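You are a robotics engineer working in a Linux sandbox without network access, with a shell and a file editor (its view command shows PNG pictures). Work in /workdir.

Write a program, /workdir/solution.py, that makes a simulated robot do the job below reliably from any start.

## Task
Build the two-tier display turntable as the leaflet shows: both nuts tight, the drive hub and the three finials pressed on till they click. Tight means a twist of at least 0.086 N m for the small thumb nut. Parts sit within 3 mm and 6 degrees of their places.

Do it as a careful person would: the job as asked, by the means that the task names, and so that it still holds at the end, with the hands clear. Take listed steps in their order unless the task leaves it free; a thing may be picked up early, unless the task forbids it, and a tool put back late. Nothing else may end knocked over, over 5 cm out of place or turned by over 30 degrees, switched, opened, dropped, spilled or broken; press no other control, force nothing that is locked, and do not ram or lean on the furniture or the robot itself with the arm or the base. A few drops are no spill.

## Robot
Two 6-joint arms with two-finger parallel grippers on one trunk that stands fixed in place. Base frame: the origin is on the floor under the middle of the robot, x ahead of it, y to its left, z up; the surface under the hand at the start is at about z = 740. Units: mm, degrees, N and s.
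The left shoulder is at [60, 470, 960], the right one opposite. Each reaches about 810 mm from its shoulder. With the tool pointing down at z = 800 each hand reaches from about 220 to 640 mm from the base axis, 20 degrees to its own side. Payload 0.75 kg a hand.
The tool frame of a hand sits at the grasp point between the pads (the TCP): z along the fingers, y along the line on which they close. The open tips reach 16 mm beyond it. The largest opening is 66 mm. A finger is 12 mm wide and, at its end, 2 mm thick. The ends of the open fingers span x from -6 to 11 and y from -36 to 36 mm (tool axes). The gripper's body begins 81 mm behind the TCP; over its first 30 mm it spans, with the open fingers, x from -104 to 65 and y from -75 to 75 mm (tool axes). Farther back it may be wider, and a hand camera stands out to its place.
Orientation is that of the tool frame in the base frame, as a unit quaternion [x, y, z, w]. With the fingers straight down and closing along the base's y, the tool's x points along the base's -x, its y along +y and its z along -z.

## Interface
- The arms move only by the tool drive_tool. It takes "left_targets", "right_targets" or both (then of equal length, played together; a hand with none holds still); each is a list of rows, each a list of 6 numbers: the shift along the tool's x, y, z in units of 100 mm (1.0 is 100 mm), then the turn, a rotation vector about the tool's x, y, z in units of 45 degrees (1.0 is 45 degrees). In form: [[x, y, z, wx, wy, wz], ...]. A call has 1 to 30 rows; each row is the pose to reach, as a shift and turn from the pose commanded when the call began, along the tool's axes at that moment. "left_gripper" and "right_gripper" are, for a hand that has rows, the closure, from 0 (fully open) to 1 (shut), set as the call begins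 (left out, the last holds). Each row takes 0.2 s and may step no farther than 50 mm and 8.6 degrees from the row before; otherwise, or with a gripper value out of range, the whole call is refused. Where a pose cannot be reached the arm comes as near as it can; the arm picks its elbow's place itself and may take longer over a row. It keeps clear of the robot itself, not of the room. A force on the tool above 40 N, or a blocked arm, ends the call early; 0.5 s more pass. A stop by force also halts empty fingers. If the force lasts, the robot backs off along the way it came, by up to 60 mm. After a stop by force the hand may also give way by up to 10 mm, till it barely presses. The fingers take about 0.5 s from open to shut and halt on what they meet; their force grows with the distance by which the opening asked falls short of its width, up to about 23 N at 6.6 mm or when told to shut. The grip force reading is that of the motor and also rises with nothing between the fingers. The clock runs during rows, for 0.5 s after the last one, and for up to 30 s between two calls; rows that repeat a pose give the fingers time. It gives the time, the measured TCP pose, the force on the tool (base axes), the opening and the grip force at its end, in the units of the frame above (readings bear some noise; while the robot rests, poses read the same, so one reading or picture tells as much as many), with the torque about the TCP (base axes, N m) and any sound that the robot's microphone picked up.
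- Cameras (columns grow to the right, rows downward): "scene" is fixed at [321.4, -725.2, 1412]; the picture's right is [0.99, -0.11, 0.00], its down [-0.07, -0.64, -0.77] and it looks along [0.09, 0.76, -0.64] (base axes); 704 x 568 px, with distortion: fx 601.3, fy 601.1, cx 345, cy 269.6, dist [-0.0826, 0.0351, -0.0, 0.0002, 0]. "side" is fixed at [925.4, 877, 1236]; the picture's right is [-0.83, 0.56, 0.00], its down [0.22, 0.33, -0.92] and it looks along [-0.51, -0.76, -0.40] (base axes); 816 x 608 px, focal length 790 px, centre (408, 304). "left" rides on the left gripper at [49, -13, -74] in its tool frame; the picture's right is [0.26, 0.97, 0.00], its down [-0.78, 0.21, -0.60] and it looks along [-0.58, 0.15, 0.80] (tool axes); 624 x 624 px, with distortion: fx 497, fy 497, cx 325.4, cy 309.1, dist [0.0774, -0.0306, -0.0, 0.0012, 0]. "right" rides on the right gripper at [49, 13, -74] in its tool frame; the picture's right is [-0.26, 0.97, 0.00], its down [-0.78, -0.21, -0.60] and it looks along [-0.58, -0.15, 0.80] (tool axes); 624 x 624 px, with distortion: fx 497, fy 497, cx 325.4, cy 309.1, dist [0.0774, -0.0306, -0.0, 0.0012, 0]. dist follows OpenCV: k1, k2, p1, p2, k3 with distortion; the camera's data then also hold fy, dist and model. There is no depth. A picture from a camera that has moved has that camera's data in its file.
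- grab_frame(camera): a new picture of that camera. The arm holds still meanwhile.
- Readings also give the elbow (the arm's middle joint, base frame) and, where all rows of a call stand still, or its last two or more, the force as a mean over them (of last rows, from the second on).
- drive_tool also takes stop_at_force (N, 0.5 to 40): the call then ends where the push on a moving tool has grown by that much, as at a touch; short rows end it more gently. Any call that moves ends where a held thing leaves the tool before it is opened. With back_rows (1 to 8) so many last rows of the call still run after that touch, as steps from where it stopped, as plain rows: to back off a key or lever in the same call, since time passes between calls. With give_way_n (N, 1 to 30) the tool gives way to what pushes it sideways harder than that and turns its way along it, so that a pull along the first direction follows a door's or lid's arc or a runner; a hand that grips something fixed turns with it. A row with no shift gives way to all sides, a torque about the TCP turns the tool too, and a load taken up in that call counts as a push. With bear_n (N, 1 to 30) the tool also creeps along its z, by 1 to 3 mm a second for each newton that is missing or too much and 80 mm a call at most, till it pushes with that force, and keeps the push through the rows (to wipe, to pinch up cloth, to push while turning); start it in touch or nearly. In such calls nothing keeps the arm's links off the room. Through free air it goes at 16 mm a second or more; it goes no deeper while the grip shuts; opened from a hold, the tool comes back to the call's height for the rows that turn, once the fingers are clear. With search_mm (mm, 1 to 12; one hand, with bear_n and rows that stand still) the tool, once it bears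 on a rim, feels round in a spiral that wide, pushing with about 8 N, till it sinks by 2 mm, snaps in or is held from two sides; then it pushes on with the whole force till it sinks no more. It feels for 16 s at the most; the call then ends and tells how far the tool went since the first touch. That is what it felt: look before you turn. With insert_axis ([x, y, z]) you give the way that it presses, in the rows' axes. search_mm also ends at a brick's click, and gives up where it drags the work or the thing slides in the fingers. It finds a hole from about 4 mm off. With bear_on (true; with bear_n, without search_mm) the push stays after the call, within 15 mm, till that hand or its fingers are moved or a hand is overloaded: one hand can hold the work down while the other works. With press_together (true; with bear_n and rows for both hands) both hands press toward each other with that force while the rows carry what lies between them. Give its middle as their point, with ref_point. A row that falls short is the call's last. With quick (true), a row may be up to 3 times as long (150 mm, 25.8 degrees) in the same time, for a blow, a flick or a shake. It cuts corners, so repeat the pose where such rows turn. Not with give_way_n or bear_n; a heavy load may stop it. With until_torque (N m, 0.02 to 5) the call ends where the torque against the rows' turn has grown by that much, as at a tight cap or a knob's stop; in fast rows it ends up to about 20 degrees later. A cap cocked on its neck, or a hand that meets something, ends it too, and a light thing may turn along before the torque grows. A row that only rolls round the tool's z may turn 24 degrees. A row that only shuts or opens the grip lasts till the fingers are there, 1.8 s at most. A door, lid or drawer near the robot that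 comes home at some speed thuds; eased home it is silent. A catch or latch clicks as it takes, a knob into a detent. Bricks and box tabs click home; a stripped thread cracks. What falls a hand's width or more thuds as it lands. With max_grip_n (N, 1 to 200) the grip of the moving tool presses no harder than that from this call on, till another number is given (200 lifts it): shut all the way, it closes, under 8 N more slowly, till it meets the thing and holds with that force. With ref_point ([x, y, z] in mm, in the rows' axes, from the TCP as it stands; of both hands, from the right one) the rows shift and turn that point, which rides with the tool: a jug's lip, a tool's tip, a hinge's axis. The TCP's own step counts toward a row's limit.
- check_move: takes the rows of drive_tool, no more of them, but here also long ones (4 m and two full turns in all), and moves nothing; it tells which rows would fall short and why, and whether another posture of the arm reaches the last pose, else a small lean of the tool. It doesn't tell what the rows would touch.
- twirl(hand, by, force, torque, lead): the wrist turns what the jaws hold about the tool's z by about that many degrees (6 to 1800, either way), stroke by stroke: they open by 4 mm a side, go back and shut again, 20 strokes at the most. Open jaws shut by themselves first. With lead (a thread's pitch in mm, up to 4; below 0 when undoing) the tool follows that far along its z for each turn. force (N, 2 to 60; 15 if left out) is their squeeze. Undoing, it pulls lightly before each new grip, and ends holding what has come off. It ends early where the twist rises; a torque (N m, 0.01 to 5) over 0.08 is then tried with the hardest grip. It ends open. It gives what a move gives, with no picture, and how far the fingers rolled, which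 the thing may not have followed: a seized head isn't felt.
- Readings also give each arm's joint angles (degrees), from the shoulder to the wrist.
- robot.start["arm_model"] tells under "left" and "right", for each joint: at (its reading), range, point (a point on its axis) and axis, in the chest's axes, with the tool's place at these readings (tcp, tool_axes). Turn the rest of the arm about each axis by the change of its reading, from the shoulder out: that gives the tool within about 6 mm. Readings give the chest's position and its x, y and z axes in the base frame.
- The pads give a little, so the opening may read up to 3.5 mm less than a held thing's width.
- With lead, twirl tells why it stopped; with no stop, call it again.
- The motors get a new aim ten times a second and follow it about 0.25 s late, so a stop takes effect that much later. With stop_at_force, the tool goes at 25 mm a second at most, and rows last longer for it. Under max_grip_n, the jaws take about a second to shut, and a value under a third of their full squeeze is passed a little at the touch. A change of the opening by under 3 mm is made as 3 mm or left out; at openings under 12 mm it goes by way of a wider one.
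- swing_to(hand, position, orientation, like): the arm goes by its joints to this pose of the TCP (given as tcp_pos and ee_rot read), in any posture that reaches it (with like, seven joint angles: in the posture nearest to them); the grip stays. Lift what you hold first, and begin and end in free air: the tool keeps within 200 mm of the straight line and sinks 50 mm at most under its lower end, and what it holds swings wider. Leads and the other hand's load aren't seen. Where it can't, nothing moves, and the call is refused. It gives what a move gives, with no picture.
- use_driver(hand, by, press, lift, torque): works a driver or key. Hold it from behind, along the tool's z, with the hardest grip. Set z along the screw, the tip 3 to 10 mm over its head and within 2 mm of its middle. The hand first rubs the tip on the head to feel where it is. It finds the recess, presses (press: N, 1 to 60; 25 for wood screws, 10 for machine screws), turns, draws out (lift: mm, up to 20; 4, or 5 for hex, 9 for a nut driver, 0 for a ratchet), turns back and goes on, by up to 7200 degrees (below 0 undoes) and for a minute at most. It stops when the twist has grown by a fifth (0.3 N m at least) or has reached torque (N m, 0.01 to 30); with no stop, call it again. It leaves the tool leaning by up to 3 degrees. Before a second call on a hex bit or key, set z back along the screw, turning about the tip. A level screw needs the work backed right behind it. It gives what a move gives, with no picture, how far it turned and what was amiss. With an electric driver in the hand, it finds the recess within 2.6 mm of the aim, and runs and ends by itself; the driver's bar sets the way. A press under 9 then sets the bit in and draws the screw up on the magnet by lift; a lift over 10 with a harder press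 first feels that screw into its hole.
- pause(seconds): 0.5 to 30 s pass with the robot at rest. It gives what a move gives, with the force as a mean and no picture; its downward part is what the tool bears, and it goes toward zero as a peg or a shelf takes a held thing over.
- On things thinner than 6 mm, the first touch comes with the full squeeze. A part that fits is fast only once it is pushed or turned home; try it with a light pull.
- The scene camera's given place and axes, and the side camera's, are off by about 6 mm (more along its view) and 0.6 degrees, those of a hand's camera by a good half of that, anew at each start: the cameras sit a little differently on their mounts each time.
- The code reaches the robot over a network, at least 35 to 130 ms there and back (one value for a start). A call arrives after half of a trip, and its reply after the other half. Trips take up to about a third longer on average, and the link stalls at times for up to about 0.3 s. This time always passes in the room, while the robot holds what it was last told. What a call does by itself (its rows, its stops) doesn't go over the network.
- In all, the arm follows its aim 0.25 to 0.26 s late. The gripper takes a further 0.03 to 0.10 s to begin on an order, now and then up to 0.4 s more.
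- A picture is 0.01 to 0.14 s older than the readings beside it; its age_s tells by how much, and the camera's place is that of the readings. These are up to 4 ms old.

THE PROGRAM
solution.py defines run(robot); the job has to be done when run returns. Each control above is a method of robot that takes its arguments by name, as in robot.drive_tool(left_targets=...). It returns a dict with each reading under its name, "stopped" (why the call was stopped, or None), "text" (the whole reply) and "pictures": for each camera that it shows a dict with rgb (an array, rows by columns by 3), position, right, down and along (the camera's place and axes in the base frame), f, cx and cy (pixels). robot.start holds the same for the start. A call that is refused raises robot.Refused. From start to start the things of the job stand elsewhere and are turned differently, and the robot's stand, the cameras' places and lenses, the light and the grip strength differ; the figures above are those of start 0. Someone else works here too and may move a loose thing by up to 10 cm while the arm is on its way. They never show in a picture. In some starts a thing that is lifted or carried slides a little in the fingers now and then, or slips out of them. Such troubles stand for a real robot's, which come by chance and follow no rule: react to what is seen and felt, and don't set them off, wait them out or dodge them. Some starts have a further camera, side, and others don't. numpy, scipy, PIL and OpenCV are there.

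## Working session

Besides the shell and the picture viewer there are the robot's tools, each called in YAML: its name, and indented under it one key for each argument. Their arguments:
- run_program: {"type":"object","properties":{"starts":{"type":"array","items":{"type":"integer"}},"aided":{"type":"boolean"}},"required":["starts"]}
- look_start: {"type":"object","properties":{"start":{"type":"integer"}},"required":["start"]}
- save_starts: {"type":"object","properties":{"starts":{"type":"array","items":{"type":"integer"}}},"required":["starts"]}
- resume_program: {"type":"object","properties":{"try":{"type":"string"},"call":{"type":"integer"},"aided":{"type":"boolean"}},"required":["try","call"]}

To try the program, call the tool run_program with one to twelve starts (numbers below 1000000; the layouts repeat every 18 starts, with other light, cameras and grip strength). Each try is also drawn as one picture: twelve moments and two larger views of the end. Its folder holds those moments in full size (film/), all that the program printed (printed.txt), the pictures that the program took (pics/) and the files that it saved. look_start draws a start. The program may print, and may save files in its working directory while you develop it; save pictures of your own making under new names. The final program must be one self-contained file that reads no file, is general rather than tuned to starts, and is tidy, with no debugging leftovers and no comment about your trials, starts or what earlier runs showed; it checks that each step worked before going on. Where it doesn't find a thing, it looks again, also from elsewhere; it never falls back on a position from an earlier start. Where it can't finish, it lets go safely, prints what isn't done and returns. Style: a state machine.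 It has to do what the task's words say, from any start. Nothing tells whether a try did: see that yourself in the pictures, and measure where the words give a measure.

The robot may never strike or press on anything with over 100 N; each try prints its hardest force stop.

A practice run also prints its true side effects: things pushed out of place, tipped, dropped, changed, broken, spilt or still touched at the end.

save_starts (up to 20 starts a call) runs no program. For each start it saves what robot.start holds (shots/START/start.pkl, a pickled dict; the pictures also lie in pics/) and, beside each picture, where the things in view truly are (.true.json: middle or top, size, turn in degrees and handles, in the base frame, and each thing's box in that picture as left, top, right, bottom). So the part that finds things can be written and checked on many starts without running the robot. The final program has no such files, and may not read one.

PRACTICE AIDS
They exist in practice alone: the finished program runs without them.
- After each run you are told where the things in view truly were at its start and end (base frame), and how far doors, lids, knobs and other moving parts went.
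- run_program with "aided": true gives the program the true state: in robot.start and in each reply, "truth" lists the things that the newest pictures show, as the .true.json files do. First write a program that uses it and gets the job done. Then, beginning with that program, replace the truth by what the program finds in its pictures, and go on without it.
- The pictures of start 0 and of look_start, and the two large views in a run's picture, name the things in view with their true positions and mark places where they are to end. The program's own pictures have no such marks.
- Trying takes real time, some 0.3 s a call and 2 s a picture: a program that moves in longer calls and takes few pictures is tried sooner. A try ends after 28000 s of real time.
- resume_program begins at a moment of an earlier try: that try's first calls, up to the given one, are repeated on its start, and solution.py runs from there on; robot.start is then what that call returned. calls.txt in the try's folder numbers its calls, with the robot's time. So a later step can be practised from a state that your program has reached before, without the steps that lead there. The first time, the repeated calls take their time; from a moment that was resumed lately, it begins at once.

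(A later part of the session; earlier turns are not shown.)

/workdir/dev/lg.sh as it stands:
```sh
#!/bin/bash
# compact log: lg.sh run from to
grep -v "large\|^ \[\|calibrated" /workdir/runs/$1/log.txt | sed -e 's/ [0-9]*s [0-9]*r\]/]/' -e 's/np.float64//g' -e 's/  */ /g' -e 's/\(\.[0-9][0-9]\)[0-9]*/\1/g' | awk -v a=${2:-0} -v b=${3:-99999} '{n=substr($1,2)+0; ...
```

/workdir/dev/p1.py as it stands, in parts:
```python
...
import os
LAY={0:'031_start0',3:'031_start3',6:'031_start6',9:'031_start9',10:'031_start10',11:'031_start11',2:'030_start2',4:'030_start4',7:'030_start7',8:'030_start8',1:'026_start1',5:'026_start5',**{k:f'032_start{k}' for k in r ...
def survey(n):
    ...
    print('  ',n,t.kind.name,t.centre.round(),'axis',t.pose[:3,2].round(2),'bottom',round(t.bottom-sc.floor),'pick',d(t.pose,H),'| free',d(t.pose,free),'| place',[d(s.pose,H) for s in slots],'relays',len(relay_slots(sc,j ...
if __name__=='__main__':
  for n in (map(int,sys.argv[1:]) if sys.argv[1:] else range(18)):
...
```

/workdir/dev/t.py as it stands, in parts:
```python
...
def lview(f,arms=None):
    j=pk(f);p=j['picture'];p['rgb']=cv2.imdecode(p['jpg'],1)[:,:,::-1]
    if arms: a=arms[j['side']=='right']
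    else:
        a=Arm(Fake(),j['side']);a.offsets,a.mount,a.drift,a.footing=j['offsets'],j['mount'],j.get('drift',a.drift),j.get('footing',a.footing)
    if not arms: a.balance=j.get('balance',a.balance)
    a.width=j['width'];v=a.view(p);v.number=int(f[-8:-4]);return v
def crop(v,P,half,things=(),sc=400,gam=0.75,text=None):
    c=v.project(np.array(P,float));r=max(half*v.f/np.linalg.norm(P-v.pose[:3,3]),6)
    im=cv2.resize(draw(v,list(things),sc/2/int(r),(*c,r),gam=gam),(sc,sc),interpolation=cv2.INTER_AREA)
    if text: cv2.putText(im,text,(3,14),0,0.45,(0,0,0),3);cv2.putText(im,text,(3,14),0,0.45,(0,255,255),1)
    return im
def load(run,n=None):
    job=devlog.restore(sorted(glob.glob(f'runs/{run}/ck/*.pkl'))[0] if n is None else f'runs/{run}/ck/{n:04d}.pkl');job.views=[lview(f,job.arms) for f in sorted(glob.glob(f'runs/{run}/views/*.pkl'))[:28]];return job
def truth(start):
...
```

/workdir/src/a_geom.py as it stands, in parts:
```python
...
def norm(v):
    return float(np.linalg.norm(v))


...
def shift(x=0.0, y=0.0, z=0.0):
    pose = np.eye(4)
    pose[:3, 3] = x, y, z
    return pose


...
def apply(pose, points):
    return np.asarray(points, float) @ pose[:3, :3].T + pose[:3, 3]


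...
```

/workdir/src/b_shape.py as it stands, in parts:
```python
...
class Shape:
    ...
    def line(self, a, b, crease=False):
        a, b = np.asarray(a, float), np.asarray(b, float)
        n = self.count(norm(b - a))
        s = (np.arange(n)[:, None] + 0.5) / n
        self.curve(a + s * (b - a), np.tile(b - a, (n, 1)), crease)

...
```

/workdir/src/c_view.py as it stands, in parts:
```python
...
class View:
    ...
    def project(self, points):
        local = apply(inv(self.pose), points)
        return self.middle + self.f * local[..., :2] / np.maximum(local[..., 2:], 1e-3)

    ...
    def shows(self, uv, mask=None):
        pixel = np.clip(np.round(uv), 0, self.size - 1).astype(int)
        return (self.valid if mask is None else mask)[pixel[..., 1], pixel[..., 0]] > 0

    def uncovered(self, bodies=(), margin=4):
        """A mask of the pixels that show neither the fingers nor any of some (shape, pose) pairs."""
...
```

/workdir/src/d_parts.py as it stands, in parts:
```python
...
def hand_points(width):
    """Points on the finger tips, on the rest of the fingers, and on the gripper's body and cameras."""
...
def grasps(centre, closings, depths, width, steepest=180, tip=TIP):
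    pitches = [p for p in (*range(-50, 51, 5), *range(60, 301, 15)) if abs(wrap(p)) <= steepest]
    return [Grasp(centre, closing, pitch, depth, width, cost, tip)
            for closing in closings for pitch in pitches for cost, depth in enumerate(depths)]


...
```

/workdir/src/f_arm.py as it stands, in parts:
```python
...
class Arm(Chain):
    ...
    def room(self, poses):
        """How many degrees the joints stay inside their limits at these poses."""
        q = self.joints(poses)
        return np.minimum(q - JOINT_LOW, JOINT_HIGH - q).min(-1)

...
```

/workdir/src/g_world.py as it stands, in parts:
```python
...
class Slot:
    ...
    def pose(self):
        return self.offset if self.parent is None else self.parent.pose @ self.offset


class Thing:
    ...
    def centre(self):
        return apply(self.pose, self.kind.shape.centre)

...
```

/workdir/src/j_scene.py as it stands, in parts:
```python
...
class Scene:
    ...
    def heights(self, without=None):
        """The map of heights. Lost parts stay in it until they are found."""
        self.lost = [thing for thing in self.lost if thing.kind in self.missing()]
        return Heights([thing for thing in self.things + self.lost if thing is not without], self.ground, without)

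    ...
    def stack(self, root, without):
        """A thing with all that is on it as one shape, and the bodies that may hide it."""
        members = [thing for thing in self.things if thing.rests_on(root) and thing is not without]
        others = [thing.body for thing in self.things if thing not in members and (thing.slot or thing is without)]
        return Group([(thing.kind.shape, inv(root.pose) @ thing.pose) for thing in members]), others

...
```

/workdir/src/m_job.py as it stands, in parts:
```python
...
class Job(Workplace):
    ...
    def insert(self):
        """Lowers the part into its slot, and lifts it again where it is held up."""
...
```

```bash
cd /workdir && cat > dev/p3.py <<'EOF'
from p1 import *
for n,K in ((5,HUB),(16,HUB),(10,NUT),(12,NUT)):
    job=survey(n);sc=job.scene
    for t in sc.all(K):
      if t.centre[0]<520: continue
      H=sc.heights(t);g0=K.grasps[0];c=t.pose[:3,3]+5*UP
      for a in job.arms:
       for lat in (0,5,10):
        par=np.array([(y,p,l) for y in range(0,360,3) for p in np.arange(-54,55,1.5) for l in {-lat,lat}])
        T=shift(*c)@rz(par[:,0])@rx(par[:,2])@ry(par[:,1])@TOOL_DOWN@shift(*(UP-TIP))
        ok=a.room(T)>0;T,par=T[ok],par[ok]
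        if not len(T): continue
        tips,fing,body=hand_points(round(g0.width+6))
        res=[]
        for m in (0,3,6,9):
            gap=np.minimum.reduce([np.minimum(H.gap(T@shift(z=-b),fing,min(m,4)),H.gap(T@shift(z=-b),body,m)) for b in (0,12,25)])
            k=gap.argmax();res.append((m,round(gap[k],1),par[k].tolist(),int((gap>3).sum())))
        print(n,K.name,t.centre.round(),a.side,lat,res)
EOF
export OMP_NUM_THREADS=1; python dev/p3.py | sed 's/np.float64//g'
```

```text
5 hub [547. -27. 756.] left 0 [(0, (-6.3), [333.0, -33.0, 0.0], 0), (3, (-18.1), [333.0, -33.0, 0.0], 0), (6, (-18.1), [333.0, -33.0, 0.0], 0), (9, (-18.1), [333.0, -33.0, 0.0], 0)]
5 hub [547. -27. 756.] left 5 [(0, (-3.5), [327.0, -33.0, 5.0], 0), (3, (-14.6), [330.0, -34.5, 5.0], 0), (6, (-16.0), [330.0, -34.5, 5.0], 0), (9, (-16.0), [330.0, -34.5, 5.0], 0)]
5 hub [547. -27. 756.] left 10 [(0, (-6.6), [324.0, -39.0, 10.0], 0), (3, (-17.0), [327.0, -37.5, 10.0], 0), (6, (-20.9), [339.0, -30.0, -10.0], 0), (9, (-20.9), [339.0, -30.0, -10.0], 0)]
5 hub [547. -27. 756.] right 0 [(0, (0.6), [54.0, -48.0, 0.0], 0), (3, (-18.5), [69.0, -22.5, 0.0], 0), (6, (-18.5), [72.0, -22.5, 0.0], 0), (9, (-18.5), [72.0, -22.5, 0.0], 0)]
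5 hub [547. -27. 756.] right 5 [(0, (6.2), [60.0, -22.5, 5.0], 1), (3, (-5.8), [60.0, -22.5, 5.0], 0), (6, (-16.5), [60.0, -24.0, 5.0], 0), (9, (-16.5), [60.0, -24.0, 5.0], 0)]
5 hub [547. -27. 756.] right 10 [(0, (8.7), [228.0, 19.5, -10.0], 13), (3, (-3.1), [228.0, 19.5, -10.0], 0), (6, (-5.9), [54.0, -24.0, 10.0], 0), (9, (-5.9), [54.0, -24.0, 10.0], 0)]
16 hub [565.  11. 754.] left 0 [(0, (17.3), [321.0, -24.0, 0.0], 32), (3, (10.3), [273.0, -45.0, 0.0], 10), (6, (6.2), [273.0, -43.5, 0.0], 6), (9, (6.2), [273.0, -43.5, 0.0], 6)]
16 hub [565.  11. 754.] left 5 [(0, (16.8), [147.0, 21.0, 5.0], 89), (3, (10.3), [279.0, -42.0, -5.0], 27), (6, (9.2), [276.0, -45.0, -5.0], 15), (9, (9.2), [276.0, -45.0, -5.0], 13)]
16 hub [565.  11. 754.] left 10 [(0, (14.8), [153.0, 19.5, 10.0], 124), (3, (14.1), [333.0, -21.0, -10.0], 40), (6, (8.3), [153.0, 19.5, 10.0], 27), (9, (8.2), [285.0, -40.5, -10.0], 25)]
16 hub [565.  11. 754.] right 0 [(0, (2.0), [216.0, 31.5, 0.0], 0), (3, (-12.9), [216.0, 34.5, 0.0], 0), (6, (-13.9), [216.0, 30.0, 0.0], 0), (9, (-13.9), [216.0, 30.0, 0.0], 0)]
16 hub [565.  11. 754.] right 5 [(0, (3.7), [213.0, 31.5, -5.0], 2), (3, (-5.8), [213.0, 28.5, -5.0], 0), (6, (-5.8), [213.0, 28.5, -5.0], 0), (9, (-5.8), [213.0, 28.5, -5.0], 0)]
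16 hub [565.  11. 754.] right 10 [(0, (11.0), [27.0, -28.5, 10.0], 6), (3, (0.6), [27.0, -28.5, 10.0], 0), (6, (-6.5), [207.0, 27.0, -10.0], 0), (9, (-6.5), [207.0, 27.0, -10.0], 0)]
10 nut [613. -60. 757.] left 0 [(0, (24.1), [0.0, 1.5, 0.0], 5068), (3, (23.8), [0.0, 3.0, 0.0], 4988), (6, (23.1), [0.0, 6.0, 0.0], 4945), (9, (23.1), [0.0, 6.0, 0.0], 4885)]
10 nut [613. -60. 757.] left 5 [(0, (22.2), [0.0, 1.5, -5.0], 9741), (3, (22.0), [0.0, 3.0, -5.0], 9567), (6, (21.4), [0.0, 6.0, -5.0], 9454), (9, (21.4), [0.0, 6.0, -5.0], 9332)]
10 nut [613. -60. 757.] left 10 [(0, (20.1), [0.0, 3.0, 10.0], 8879), (3, (20.1), [0.0, 3.0, 10.0], 8643), (6, (19.8), [3.0, 4.5, 10.0], 8518), (9, (19.8), [3.0, 4.5, 10.0], 8409)]
10 nut [613. -60. 757.] right 0 [(0, (5.7), [33.0, -25.5, 0.0], 147), (3, (5.7), [30.0, -25.5, 0.0], 142), (6, (5.7), [30.0, -25.5, 0.0], 136), (9, (5.7), [30.0, -25.5, 0.0], 126)]
10 nut [613. -60. 757.] right 5 [(0, (7.1), [198.0, 24.0, -5.0], 190), (3, (7.1), [207.0, 24.0, -5.0], 159), (6, (6.7), [30.0, -25.5, 5.0], 145), (9, (6.7), [30.0, -25.5, 5.0], 137)]
10 nut [613. -60. 757.] right 10 [(0, (8.5), [201.0, 22.5, -10.0], 156), (3, (8.1), [24.0, -24.0, 10.0], 104), (6, (8.1), [27.0, -24.0, 10.0], 89), (9, (8.1), [27.0, -24.0, 10.0], 81)]
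12 nut [575.  32. 754.] left 0 [(0, (19.0), [129.0, 21.0, 0.0], 473), (3, (18.9), [327.0, -22.5, 0.0], 362), (6, (17.4), [288.0, -27.0, 0.0], 308), (9, (16.8), [285.0, -28.5, 0.0], 241)]
12 nut [575.  32. 754.] left 5 [(0, (17.8), [117.0, 19.5, -5.0], 952), (3, (17.8), [156.0, 19.5, 5.0], 732), (6, (17.1), [333.0, -21.0, -5.0], 611), (9, (17.1), [330.0, -21.0, -5.0], 484)]
12 nut [575.  32. 754.] left 10 [(0, (16.4), [99.0, 18.0, -10.0], 987), (3, (16.4), [105.0, 18.0, -10.0], 761), (6, (16.4), [159.0, 18.0, 10.0], 638), (9, (16.4), [159.0, 18.0, 10.0], 530)]
12 nut [575.  32. 754.] right 0 [(0, (-18.9), [219.0, 46.5, 0.0], 0), (3, (-27.3), [219.0, 45.0, 0.0], 0), (6, (-27.8), [228.0, 45.0, 0.0], 0), (9, (-27.9), [231.0, 45.0, 0.0], 0)]
12 nut [575.  32. 754.] right 5 [(0, (-5.6), [216.0, 43.5, -5.0], 0), (3, (-22.4), [216.0, 43.5, -5.0], 0), (6, (-26.1), [228.0, 45.0, -5.0], 0), (9, (-28.0), [225.0, 45.0, -5.0], 0)]
12 nut [575.  32. 754.] right 10 [(0, (-5.2), [213.0, 43.5, -10.0], 0), (3, (-21.1), [216.0, 49.5, -10.0], 0), (6, (-24.4), [213.0, 43.5, -10.0], 0), (9, (-26.4), [222.0, 45.0, -10.0], 0)]
12 nut [657. 159. 755.] left 0 [(0, (19.5), [141.0, 19.5, 0.0], 915), (3, (19.5), [141.0, 19.5, 0.0], 886), (6, (19.5), [141.0, 19.5, 0.0], 850), (9, (19.5), [141.0, 19.5, 0.0], 804)]
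12 nut [657. 159. 755.] left 5 [(0, (17.8), [123.0, 19.5, -5.0], 1880), (3, (17.8), [123.0, 19.5, -5.0], 1818), (6, (17.8), [123.0, 19.5, -5.0], 1744), (9, (17.8), [123.0, 19.5, -5.0], 1641)]
12 nut [657. 159. 755.] left 10 [(0, (16.8), [117.0, 16.5, -10.0], 1953), (3, (16.8), [117.0, 16.5, -10.0], 1898), (6, (16.8), [117.0, 16.5, -10.0], 1827), (9, (16.8), [117.0, 16.5, -10.0], 1727)]
```

```bash
cd /workdir && cat > dev/ortho.py <<'EOF'
from t import *
def ortho(run,files,base,z,box,sc=2):
    x,y=np.meshgrid(np.arange(box[1],box[0],-1/sc),np.arange(box[3],box[2],-1/sc),indexing='ij')
    P=apply(base,np.stack([x,y,0*x+z],-1));best=np.full(x.shape,-9.);im=np.zeros(x.shape+(3,),np.uint8)
    for v in files:
        uv=v.project(P).astype(np.float32);d=v.pose[:3,3]-P;r=np.linalg.norm(d,axis=2)
        ok=v.shows(uv,v.uncovered([],9))&(apply(inv(v.pose),P)[...,2]>0.7*r)
        q=np.where(ok,d[...,2]/r-r/3000,-9);m=q>best
        im[m]=cv2.remap((255*(np.clip(v.rgb,0,255)/255)**0.7).astype(np.uint8)[:,:,::-1].copy(),uv[...,0],uv[...,1],cv2.INTER_LINEAR)[m];best[m]=q[m]
    for g in range(-500,600,50):
        u=int((box[3]-g)*sc);cv2.line(im,(u,0),(u,9999),(0,200,255),1);cv2.putText(im,str(g),(u+2,12),0,0.45,(0,0,255))
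        u=int((box[1]-g)*sc);cv2.line(im,(0,u),(9999,u),(0,200,255),1);cv2.putText(im,str(g),(2,u-2),0,0.45,(0,0,255))
    return im
if __name__=='__main__':
    run='030_start8';job=load(run);base=job.scene.all(BASE)[0].pose
    fs=sorted(glob.glob(f'runs/{run}/views/*.pkl'))
    a=ortho(run,[lview(f) for f in fs[-40:]],base,0,(-240,250,-450,450),1.8)
    run='032_start13';job=load(run);base=job.scene.all(BASE)[0].pose
    b=ortho(run,job.views,base,0,(-240,250,-450,450),1.8)
    cv2.imwrite('pics/ortho.png',np.vstack([a,b]))
EOF
export OMP_NUM_THREADS=1; python dev/ortho.py
```

```text
(no output)
```

View /workdir/pics/ortho.png

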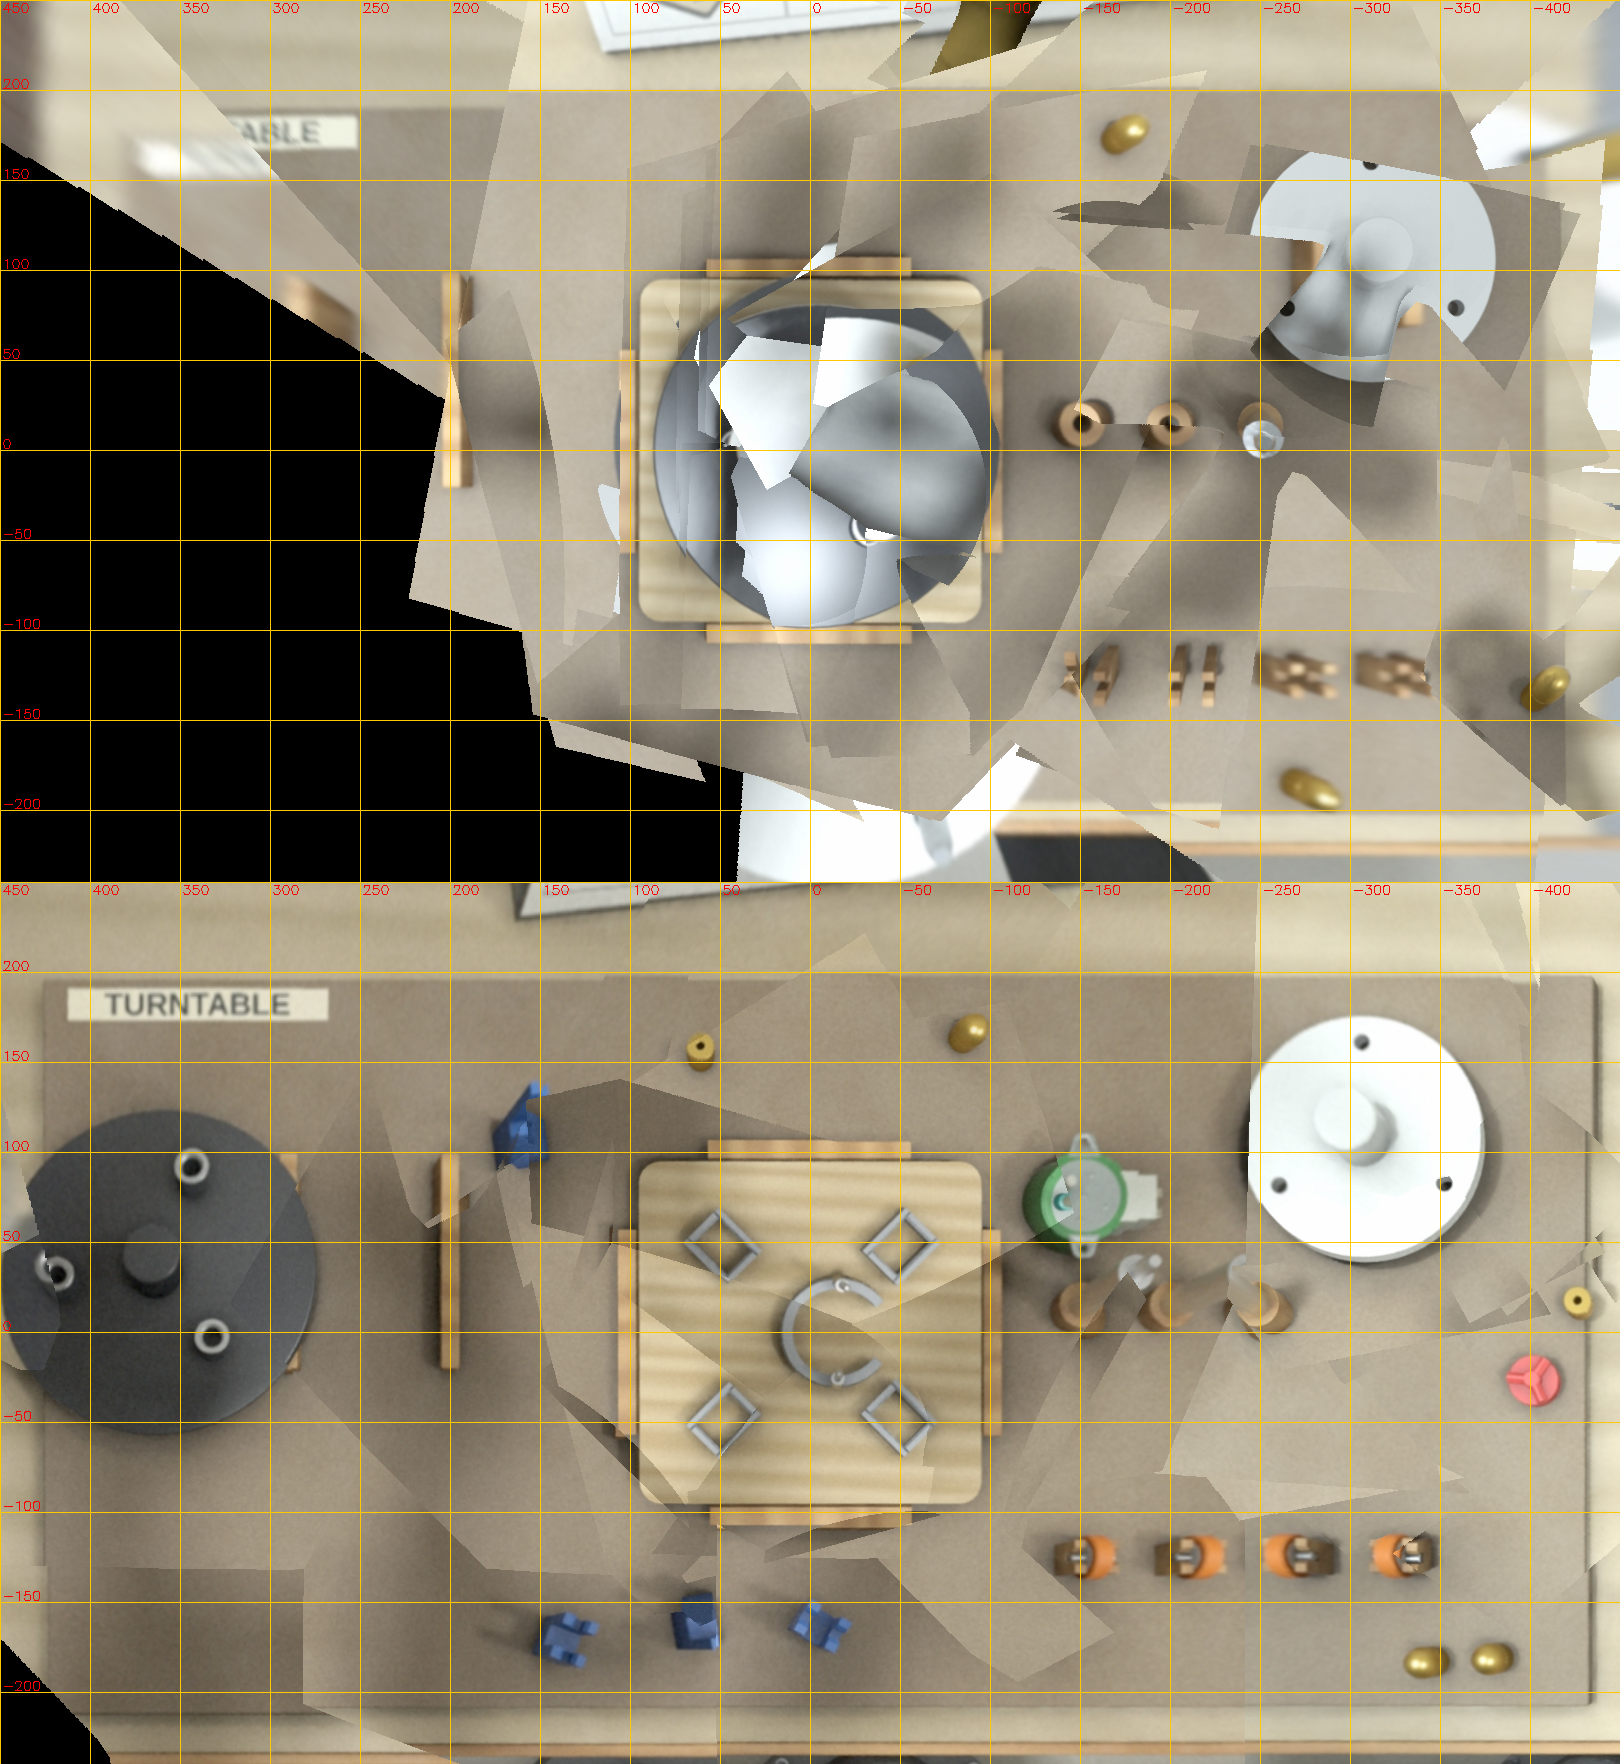

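```bash
cd /workdir && dev/lg.sh 031_start0 205 250 | cut -c1-190; grep -E "^\[(22[0-9]) " runs/031_start0/trace.txt | cut -c1-210; cat src/i_spot.py
```

```text
[205] stroke 8 1.72 True 1 13.9 10 23.3
[208] anchor base 0.7 504 [ 0.11 0.07 0.28 0.13 -0.13 -0.02]
[211] REPLY drive_tool stopped in row 4 (left hand): the torque grew by the amount asked; the commanded pose is now the measured one ['stopped in row 
[212] stroke 9 1.7 True 2 13.9 10 23.2
[217] anchor base 0.76 612 [-0.37 -0.1 0.27 0.17 -0.22 -0.09]
[217] gauge nut 0.62 103 [-0.19 0.03 0.43] [0.43 1.95 0. ]
[217] plan nut [ 583. -359. 755.] right to [518. 75. 788.] True costs 8.3 7.0 tilt 45
[220] relocate nut 0.43 118 [-1.23 0.52 -3.22 2.63 -0.48 -0. ]
 step 32.0 [32.71 1.83]; step 15.5 [16.45 0.79];
[225] relocate nut 0.45 117 [-0.31 0.58 -0.97 -1.98 -1.15 -0. ]
 step 15.5 [14.99 0.74]; creep 0.0 [7.62 1.01]; creep 0 [0.41 0.51];
[228] grip at [0.41 0.51]
[229] gripped 0.0 15.1
[229] DROP GRASP
[234] plan nut [ 581. -363. 756.] right to [518. 75. 788.] True costs 9.7 7.0 tilt 47
[236] relocate nut 0.35 118 [ 1.93 3.09 9.99 3.86 -0.02 -0. ]
[241] plan nut [ 580. -353. 755.] right to [518. 75. 788.] True costs 9.8 7.0 tilt 47
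[243] relocate nut 0.35 118 [-0.6 0.71 -1.76 5.19 -0.05 0. ]
 step 32.0 [32.91 0.9 ]; step 15.5 [16.09 0.87];
[248] relocate nut 0.35 116 [-2.95 1.14 -4.07 0.75 -0.77 0. ]
[221 442.3] r p[ 580.7 -396.1  791. ] q[  -7.31   50.47   75.98   50.72   64.66 -115.36] lag[ 0.1   2.57  0.03 -0.09  0.23 -0.09] w29.0 F[5.1, -0.6, -4.6] T[0.13, 0.08, 0.05]
[222 443.2] r p[ 579.6 -396.   789.7] q[  -7.36   49.33   78.78   52.54   61.93 -115.67] lag[ 0.2   2.96 -0.55 -0.78  0.29  0.11] w29.0 F[14.5, -2.3, -6.7] T[0.05, 0.13, 0.17]
[223 444.1] r p[ 579.6 -396.5  788.8] q[  -7.41   49.32   79.01   52.72   61.63 -115.68] lag[-0.14  0.83  0.1  -0.12  0.    0.15] w29.0 F[-0.2, 0.9, 1.6] T[0.04, -0.02, -0.08]
[224 445.0] r p[ 580.1 -384.   778.7] q[  -6.07   50.55   79.02   54.     60.22 -115.9 ] lag[-0.13  0.3  -0.19 -0.53  0.09  0.21] w29.0 F[3.4, -0.2, 3.0] T[0.04, 0.1, 0.19]
[226 446.2] r p[ 578.7 -384.5  777.4] q[  -6.5    51.75   77.51   54.04   62.63 -116.98] lag[ 0.22  0.41  0.64 -0.48 -0.26  0.43] w29.0 F[-14.2, 2.2, 3.3] T[-0.17, -0.09, -0.14]
[227 447.0] r p[ 579.4 -379.7  771.8] q[  -5.99   52.61   77.12   54.51   62.22 -117.1 ] lag[-0.25  0.48  0.49 -0.54  0.35  0.58] w29.0 F[-13.1, 0.6, 5.0] T[0.06, 0.14, 0.19]
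[228 447.9] r p[ 579.7 -373.9  767.4] q[  -5.25   53.02   77.12   54.72   61.33 -117.27] lag[-0.09  0.24  0.72 -0.74  0.06  0.49] w29.0 F[-13.4, 0.9, 4.7] T[0.05, 0.1, 0.14]
[229 449.6] r p[ 580.3 -373.3  766.3] q[  -5.24   53.25   77.04   55.11   61.24 -117.7 ] lag[-0.08  0.47  0.65 -0.36 -0.03  0.06] w0.0 F[-10.7, 0.5, 5.5] T[0.03, 0.18, 0.19]
from h_find import *  # dev

# ---------------------------------------------------------------------------
# Finding small parts by their colour and telling how they lie
# ---------------------------------------------------------------------------

PATCH_AREAS = {'green': (150, 3500), 'blue': (150, 3000), 'red': (150, 1100), 'orange': (70, 900),
               'brass': (45, 900), 'grey': (50, 420)}
SMALL_KINDS = (MOTOR, BRACKET, HUB, CRADLED, ROLLER, NUT, FINIAL, STANDING, PILLAR)


def patches(view, colour, level, mask):
    """The middles of the patches of a colour that have about a part's size."""
    shown = np.uint8(view.colour(colour) > 0.55) & mask
    if colour == 'grey':
        shown &= view.lab[..., 0] > 70
    shown = cv2.morphologyEx(cv2.morphologyEx(shown, cv2.MORPH_OPEN, np.ones((2, 2))), cv2.MORPH_CLOSE, np.ones((5, 5)))
    found = []
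    for outline in cv2.findContours(shown, cv2.RETR_EXTERNAL, cv2.CHAIN_APPROX_SIMPLE)[0]:
        hull = cv2.moments(cv2.convexHull(outline))
        if hull['m00'] > 25:
            middle = np.array([hull['m10'], hull['m01']]) / hull['m00']
            point = view.on_level(middle, level + (66 if colour == 'grey' else 12))
            low, high = PATCH_AREAS[colour]
            if low < hull['m00'] / view.scale_at(point)**2 < high and norm(point - view.pose[:3, 3]) < 620:
                found.append(middle)
    return found


def overlap(view, kind, pose, others=()):
    """How well the picture's colours around a part agree with its outline, from 0 to 1."""
    shape, centre = kind.shape, apply(pose, kind.shape.painted)
    span = np.linspace(-1, 1, 32) * ((12 if kind.colour == 'grey' else shape.radius) + 2) * view.scale_at(centre)
    uv = view.project(centre) + np.stack(np.meshgrid(span, span), -1)
    like = sample(view.colour(kind.colour), uv).ravel()
    uv = uv.reshape(-1, 2)
    rays = view.rays(uv)
    distance, which = shape.cast(apply(inv(pose), view.pose[:3, 3]), rays @ pose[:3, :3])
    hit = np.isfinite(distance)
    painted = hit & (np.array(shape.colours) != '')[which]
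    other = view.depth(rays, list(others), 1.0)
    counts = view.bare_of_fingers(uv) & np.where(hit, painted & (other > distance - 2), np.isinf(other))
    if (painted & counts).sum() < 15:
        return 0.0
    inside, outside = like[counts & painted], like[counts & ~painted]
    return float(inside.sum() / (len(inside) + outside.sum()))


def explained(view, kind, pose, others=()):
    """The share of the picture's edges within a part's outline that are the part's own."""
    centre = apply(pose, kind.shape.centre)
    span = np.arange(-1, 1, 1 / 24) * (kind.shape.radius + 1) * view.scale_at(centre)
    uv = view.project(centre) + np.stack(np.meshgrid(span, span), -1)
    change = sum((sample(view.lab, uv + step) - sample(view.lab, uv - step))**2 for step in np.eye(2)).sum(2).ravel()
    change /= (sample(view.lab, uv)[..., 0].ravel() + 30)**2
    uv = uv.reshape(-1, 2)
    rays = view.rays(uv)
    distance = view.depth(rays, [(kind.shape, pose)], 0.7)
    inside = (distance < view.depth(rays, view.blockers + list(others), 1.5))
    own = view.locate(view.edges(kind.shape, pose, others), pose)[0]
    if not len(own) or not inside.any():
        return 0.0
    weight = (change / (change + 0.08**2))[inside]**2
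    return float(weight @ np.exp(-0.5 * (KDTree(own).query(uv[inside])[0] / 2)**2) / weight.sum())


def on_ground(pose, sideways=8, up=3.0, tilt=0.7, turned=20):
    return doubt(pose, [sideways, sideways, up, tilt, tilt, turned])


def refine(view, kind, pose, reach, others=(), tilt=0.7, up=3.0):
    """Fits a part that lies within some mm of a pose; the score also counts its colour."""
    scale = view.scale_at(apply(pose, kind.shape.centre))
    factor = min(1, 1.6 / scale)
    coarse, stiffness = view.shrunk(factor), on_ground(pose, 2 * reach + 4, up, tilt)
    start = coarse.slide(kind.shape, pose, 2 * np.ceil(reach * coarse.f / view.f * scale / 2), others)[0]
    ray = apply(start, kind.shape.centre) - view.pose[:3, 3]
    start = shift(*(ray * (pose[2, 3] - start[2, 3]) / ray[2])) @ start
    fit = coarse.fit(kind.shape, start, stiffness, (3, 2, 1.3), others)
    fit = view.fit(kind.shape, fit.pose, stiffness, (2.5, 1.5, 1.2), others, start)
    fit.score *= overlap(view, kind, fit.pose, others)**0.7
    return fit


def identify(view, kind, uv, level, others=()):
    """Fits of a kind of part to a patch of its colour: lying on a level as usual, and in any way that fits better."""
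    scale = view.scale_at(view.on_level(uv, level + 10))
    coarse, options = view.shrunk(min(1, 1.4 / scale)), []
    for rest in kind.rests:
        upright, scored, fits = abs(rest[2, 2]) > 0.99, [], []
        for yaw in range(0, max(kind.period, 1) if upright else 360, 15):
            middle = apply(rz(yaw) @ rest, kind.shape.painted)
            pose = shift(*(view.on_level(uv, level + middle[2]) - middle)) @ rz(yaw) @ rest
            scored.append(coarse.slide(kind.shape, pose, 8 if kind is MOTOR else 4, others))
        for pose, _ in sorted(scored, key=lambda option: -option[1])[:3]:
            fits.append(refine(view, kind, placed(pose, [*pose[:2, 3], level + rest[2, 3]]), 3, others))
            fits[-1].rank = fits[-1].score * explained(coarse, kind, fits[-1].pose, others)
        options.append(max(fits, key=lambda fit: fit.rank))
    rivals = sorted((fit for fit in options[1:] if fit.rank > options[0].rank), key=lambda fit: -fit.rank)
    return options[:1] + rivals[:2]


def in_sight(view, kind, pose, others=()):
    """Whether most of a part lies in the picture, clear of the fingers, and enough of it is not hidden."""
    corners = apply(pose, kind.shape.corners[::len(kind.shape.corners) // 24 + 1])
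    points = 0.9 * corners + 0.1 * corners.mean(0)
    return (apply(inv(view.pose), corners)[:, 2].min() > 20 and view.sees(points).mean() > 0.75
            and view.sees(points, others).mean() > 0.4)


def merge(kind, pose, fits, stiffness):
    """The pose that agrees best with a first one and with fits from several views."""
    slop = np.diag(np.repeat([0.8, 0.3], 3)**2)
    twists = [to_twist(inv(pose) @ kind.nearest(fit.pose, pose)) for fit in fits]
    weights = [inv(inv(fit.information) + slop) * fit.score for fit in fits]
    trust = np.ones(len(fits))
    for _ in range(5):
        change = np.linalg.solve(stiffness + sum(t * w for t, w in zip(trust, weights)),
                                 sum(t * w @ twist for t, w, twist in zip(trust, weights, twists)))
        trust = [1 / (1 + (twist - change) @ w @ (twist - change) / 6) for w, twist in zip(weights, twists)]
    return pose @ to_pose(change)


def confirm(views, kind, pose, others=()):
    """A part's fit to all the views that should show it."""
    centre = apply(pose, kind.shape.centre)
    views = [view for view in views if view.scale_at(centre) > 0.85 and in_sight(view, kind, pose, others)]
    views = sorted(views, key=lambda view: -view.scale_at(centre))[:5]
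    if not views:
        return Fit(pose, 0.0, 0, None)
    fits = [refine(view, kind, pose, 7, others, tilt=8 if kind is MOTOR else 0.7, up=6) for view in views]
    best = sorted(zip(fits, views), key=lambda pair: -pair[0].score)[:3]
    shares = [explained(view.shrunk(1.4 / view.scale_at(centre)), kind, fit.pose, others) for fit, view in best]
    found = Fit(merge(kind, pose, fits, on_ground(pose, 20, 6, 20)), np.mean([fit.score for fit, _ in best]), 0, None)
    found.rank = found.score * np.sqrt(np.mean(shares))
    return found


def fit_held(view, kind, pose):
    """Fits a part between the fingers, where it may have slid or swivelled."""
    scale = view.scale_at(apply(view.tool, TIP))
    coarse, fine, pivot = view.shrunk(1.5 / scale), view.shrunk(3.5 / scale), view.tool @ shift(*TIP - 4 * UP)
    best = None
    for pitch in (0, -10, 10, -25, 25):
        start = pivot @ ry(pitch) @ inv(pivot) @ pose
        stiffness = doubt(start, [6, 0.7, 6, 1.5, 8, 3], pivot)
        fit = coarse.fit(kind.shape, coarse.slide(kind.shape, start, 8)[0], stiffness, (3, 2, 1.3), (), start)
        fit = fine.fit(kind.shape, fit.pose, stiffness, (2.5, 1.5, 1.2), (), start)
        best = fit if best is None or fit.score > best.score + 0.03 else best
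        if best.score > 0.55:
            break
    show(view, [(kind.shape, best.pose)], f'held {best.score:.2f}')  # dev
    return best
```

```bash
cd /workdir && cat > /tmp/x.py <<'EOF'
import sys;sys.path.insert(0,'/workdir/dev')
from t import *
job=load('032_start13');b=[t for t in job.scene.all(BRACKET) if t.pose[2,2]<0][0]
ims=[]
for v in job.views:
    uv=v.project(b.centre)
    if v.shows(uv[None],v.uncovered([],3))[0]: ims.append(crop(v,b.centre,35,[],200,text=str(v.number)))
ims=ims[:14]+[np.zeros((200,200,3),np.uint8)]*(14-len(ims[:14]))
a=np.vstack([np.hstack(ims[:7]),np.hstack(ims[7:])])
fs=[f for f in sorted(glob.glob('runs/031_start0/dbg/*')) if 210<int(f.split('/')[-1][:4])<232]
b=np.hstack([cv2.resize(cv2.imread(f),(700,700)) for f in fs[:2]])
cv2.imwrite('pics/a.png',np.vstack([a,b]))
EOF
export OMP_NUM_THREADS=1; python /tmp/x.py; grep "patch.*bracket" runs/032_start13/log.txt | sed 's/np.float64//g' | cut -c1-250
```

```text
[63 102s 152r]   patch 8 [('bracket', (0.73), (0.65))] [649. 403. 749.]
[63 102s 153r]   patch 10 [('bracket', (0.2), (0.12)), ('bracket', (0.51), (0.27))] [376. 304. 784.]
[63 102s 155r]   patch 10 [('bracket', (0.65), (0.59))] [368. 381. 748.]
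[63 102s 156r]   patch 12 [('bracket', (0.69), (0.62))] [377. 239. 748.]
```

View /workdir/pics/a.png

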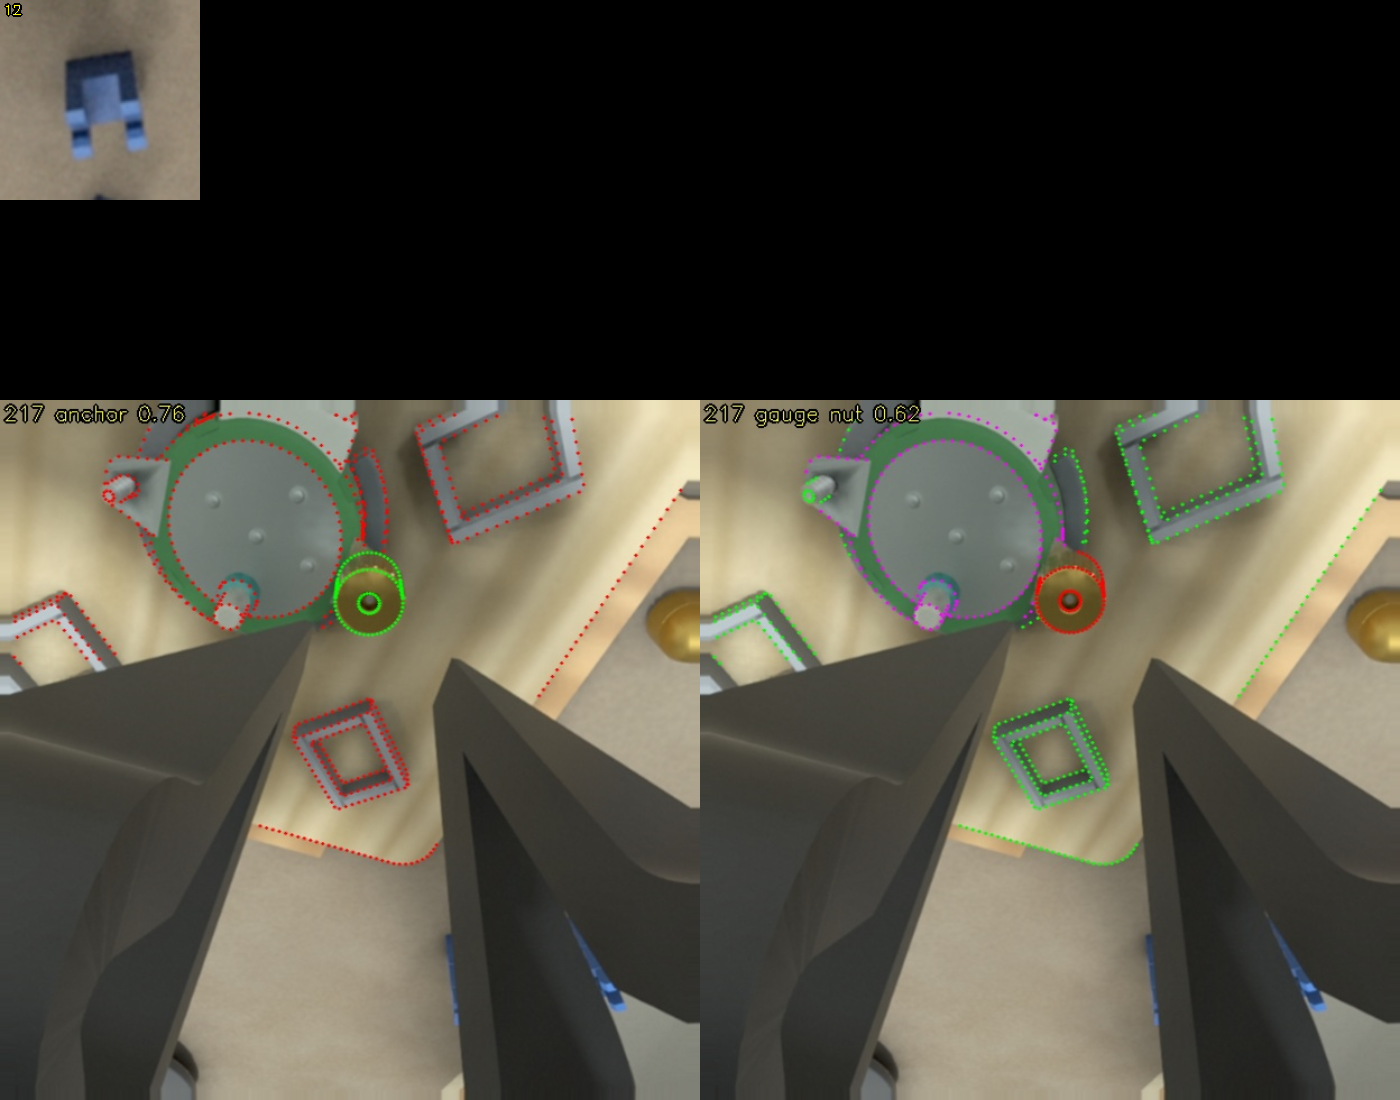

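```bash
cd /workdir && grep -n "FENCE\|\.bare\b\|chart\|CELLS\|\.failed\|failures\|blame\|phantoms" src/*.py | grep -v "^src/devlog" | cut -c1-150; cat src/b_shape.py | sed -n 1,140p
```

```text
src/d_parts.py:248:FENCE = Kind('fence', fence_shape(), None, 90)
src/g_world.py:36:        self.failed, self.fast = [], False
src/g_world.py:38:    def failures(self, arms):
src/g_world.py:42:        for side, hold in self.failed:
src/j_scene.py:8:CELLS = np.stack(np.meshgrid(np.arange(240, 760, CELL), np.arange(-760, 800, CELL), indexing='ij'), -1)
src/j_scene.py:16:        self.things, self.ground, self.lost, self.phantoms = [], Ground(), [], []
src/j_scene.py:17:        self.bare = np.zeros(CELLS.shape[:2])
src/j_scene.py:66:        return [thing.body for thing in self.things if thing not in without and thing.kind is not FENCE
src/j_scene.py:112:            refuted = sum(norm(spot[:2] - apply(pose, kind.shape.centre)[:2]) < 12 for spot in self.phantoms) > 1
src/j_scene.py:239:    def chart(self, view):
src/j_scene.py:241:        points = np.dstack([CELLS, np.full(CELLS.shape[:2], self.floor)])
src/j_scene.py:247:        self.bare[shown] = 0.6 * self.bare[shown] + np.where(step < 0.09 * (lab[..., 0] + 30), 1, -1)[shown]
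src/j_scene.py:251:        flat = (self.bare > 0) & (heights.under(CELLS, 3) < self.floor + 1)
src/j_scene.py:254:        inside = (CELLS @ hull[:, :2].T + hull[:, 2]).max(2) < 0
src/j_scene.py:256:        return CELLS[inside & (room > radius)]
src/k_plan.py:32:    def blame(self):
src/k_plan.py:33:        self.thing.failed.append((self.arm.side, self.grasp.pose))
src/k_plan.py:122:    picks = [(costs + thing.failures(arms), tools) for thing, (costs, tools) in zip(things, picks)]
src/m_job.py:53:        self.scene.things, self.scene.ground = [base, Thing(FENCE, base.pose), tier], Ground(base.pose)
src/m_job.py:59:            self.scene.chart(view)
src/m_job.py:113:                self.scene.chart(view)
src/m_job.py:145:                self.scene.phantoms.append(thing.centre)
src/m_job.py:177:        self.move.blame()
src/m_job.py:199:            move.blame()
src/m_job.py:220:            if self.scene.anchor(view, move.slot.parent, thing) is False and move.slot.final and not thing.failed:
src/m_job.py:271:                self.doubted.pop().failed = []
from a_geom import *  # dev

# ---------------------------------------------------------------------------
# Shapes: convex solids that hide things, and edges that show in pictures
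# ---------------------------------------------------------------------------


class Shape:
    """A union of convex solids with sampled edges."""

    def __init__(self, spacing=1.5):
        self.spacing = spacing
        self.solids, self.colours, self.lines, self.cones, self.balls = [], [], [], [], []

    def solid(self, corners, colour=None):
        self.solids.append(np.asarray(corners, float))
        self.colours.append(colour or '')

    def curve(self, points, tangents, crease=False):
        self.lines.append(np.c_[points, unit(tangents), np.full(len(points), crease)])

    def count(self, length):
        return max(1, int(round(length / self.spacing)))

    def line(self, a, b, crease=False):
        a, b = np.asarray(a, float), np.asarray(b, float)
        n = self.count(norm(b - a))
        s = (np.arange(n)[:, None] + 0.5) / n
        self.curve(a + s * (b - a), np.tile(b - a, (n, 1)), crease)

    def circle(self, r, z, at=np.eye(4), start=0.0, end=360.0):
        n = self.count(max(r, 3.5) * np.radians(end - start))
        a = np.radians(start + (end - start) * (np.arange(n) + 0.5) / n)
        c, s = np.cos(a), np.sin(a)
        self.curve(apply(at, np.c_[r * c, r * s, np.full(n, z)]), np.c_[-s, c, 0 * a] @ at[:3, :3].T)

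    def prism(self, outline, z0, z1, colour=None, at=np.eye(4), edges=True):
        low, high = (apply(at, np.c_[outline, np.full(len(outline), z)]) for z in (z0, z1))
        self.solid(np.r_[low, high], colour)
        for i in range(len(low) if edges else 0):
            for a, b in ((low[i - 1], low[i]), (high[i - 1], high[i]), (low[i], high[i])):
                self.line(a, b, True)

    def box(self, x0, x1, y0, y1, z0, z1, colour=None, at=np.eye(4), edges=True):
        self.prism([(x0, y0), (x1, y0), (x1, y1), (x0, y1)], z0, z1, colour, at, edges)

    def lathe(self, profile, colour=None, at=np.eye(4), rims=None):
        """A convex body of revolution from (radius, z) pairs; rims are those that show as circles."""
        sides = 12 if max(r for r, _ in profile) < 20 else 32
        a = np.arange(sides) * 2 * np.pi / sides
        rings = [np.c_[r * np.cos(a), r * np.sin(a), np.full(sides, z)] for r, z in profile]
        self.solid(apply(at, np.concatenate(rings)), colour)
        for i in range(len(profile)) if rims is None else rims:
            self.circle(*profile[i], at)
        for (r0, z0), (r1, z1) in zip(profile, profile[1:]):
            n = self.count(np.hypot(r1 - r0, z1 - z0))
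            for s in (np.arange(n) + 0.5) / n:
                centre = apply(at, [0, 0, z0 + s * (z1 - z0)])
                self.cones.append(np.r_[centre, at[:3, 2], r0 + s * (r1 - r0), (r1 - r0) / (z1 - z0)])

    def ball(self, r, z, colour=None):
        a, b = np.meshgrid(np.radians(np.arange(0, 360, 30)), np.radians([-60, -30, 0, 30, 60]))
        points = np.c_[(np.cos(a) * np.cos(b)).ravel(), (np.sin(a) * np.cos(b)).ravel(), np.sin(b).ravel()]
        self.solid(r * np.r_[points, [UP, -UP]] + z * UP, colour)
        self.balls.append((r, z * UP))

    def close(self):
        """Works out the solids' faces and drops the edges that are buried or flush."""
        faces = [np.unique(ConvexHull(s).equations.round(4), axis=0) for s in self.solids]
        self.faces = np.concatenate(faces).astype(np.float32)
        self.first = np.cumsum([0] + [len(f) for f in faces[:-1]])
        self.corners = np.concatenate(self.solids)
        self.centre = (self.corners.min(0) + self.corners.max(0)) / 2
        self.radius = np.linalg.norm(self.corners - self.centre, axis=1).max()
        painted = np.concatenate([s for s, colour in zip(self.solids, self.colours) if colour] or self.solids)
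        self.painted = (painted.min(0) + painted.max(0)) / 2
        self.cones = np.reshape(self.cones, (-1, 8))
        lines = np.concatenate(self.lines) if self.lines else np.zeros((0, 7))
        u = unit(np.cross(lines[:, 3:6], [0.31, 0.55, 0.77]))
        v = np.cross(lines[:, 3:6], u)
        probes = [lines[:, :3] + 0.2 * (u * np.cos(a) + v * np.sin(a)) for a in np.arange(12) * np.pi / 6]
        filled = sum((self.clearance(p) < 0).astype(int) for p in probes)
        self.kept = (lines[:, 6] == 0) | ((filled != 6) & (filled < 12))
        self.edges = lines[self.kept, :6]
        return self

    def clearance(self, points):
        """About how far each point lies outside the shape (below 0: inside)."""
        d = points @ self.faces[:, :3].T + self.faces[:, 3]
        return np.maximum.reduceat(d, self.first, axis=1).min(1)

    def outline(self, eye):
        """Points and tangents of all edges, with the outlines of round solids as seen from eye."""
        centre, axis, r, slope = self.cones[:, :3], self.cones[:, 3:6], self.cones[:, 6], self.cones[:, 7]
        height = ((eye - centre) * axis).sum(1)
        aside = eye - centre - height[:, None] * axis
        cos = (r + slope * height) / np.maximum(np.linalg.norm(aside, axis=1), 1e-6)
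        sin = np.sqrt(np.maximum(1 - cos**2, 0))
        parts, real = [self.edges], [np.ones(len(self.edges), bool)]
        for side in (-1, 1):
            out = unit(aside) * cos[:, None] + side * np.cross(axis, unit(aside)) * sin[:, None]
            parts.append(np.c_[centre + r[:, None] * out, unit(axis + slope[:, None] * out)])
            real.append(np.abs(cos) < 0.999)
        for r, centre in self.balls:
            a = np.arange(40) * np.pi / 20
            lean = r / norm(eye - centre)
            axes = swing(UP, eye - centre)[:3, :3].T
            out = np.c_[np.sqrt(1 - lean**2) * np.c_[np.cos(a), np.sin(a)], lean + 0 * a] @ axes
            parts.append(np.c_[centre + r * out, np.c_[-np.sin(a), np.cos(a), 0 * a] @ axes])
            real.append(np.ones(len(a), bool))
        edges = np.concatenate(parts)
        return edges[:, :3], edges[:, 3:], np.concatenate(real)

    def cast(self, eye, rays, shrink=0.0):
        """For unit rays from eye: the distance to the first solid (inf: none) and that solid's number."""
        distance, which = np.full(len(rays), np.inf), np.zeros(len(rays), int)
        to_centre = self.centre - eye
        near = to_centre @ to_centre - (rays @ to_centre)**2 < self.radius**2
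        if near.any():
            slope = rays[near].astype(np.float32) @ self.faces[:, :3].T
            slope[slope == 0] = 1e-9
            t = -(self.faces[:, :3] @ eye + self.faces[:, 3] + shrink).astype(np.float32) / slope
            enter = np.maximum.reduceat(np.where(slope < 0, t, -np.inf), self.first, axis=1)
            leave = np.minimum.reduceat(np.where(slope > 0, t, np.inf), self.first, axis=1)
            enter[(enter >= leave) | (leave <= 0)] = np.inf
            distance[near], which[near] = enter.min(1), enter.argmin(1)
        return distance, which


class Group:
    """Several shapes, at poses in a common frame, that are fitted as one."""

    def __init__(self, bodies):
        self.bodies = bodies
        self.colours = [colour for shape, _ in bodies for colour in shape.colours]

    def outline(self, eye):
        parts = []
        for shape, pose in self.bodies:
            points, tangents, real = shape.outline(apply(inv(pose), eye))
```

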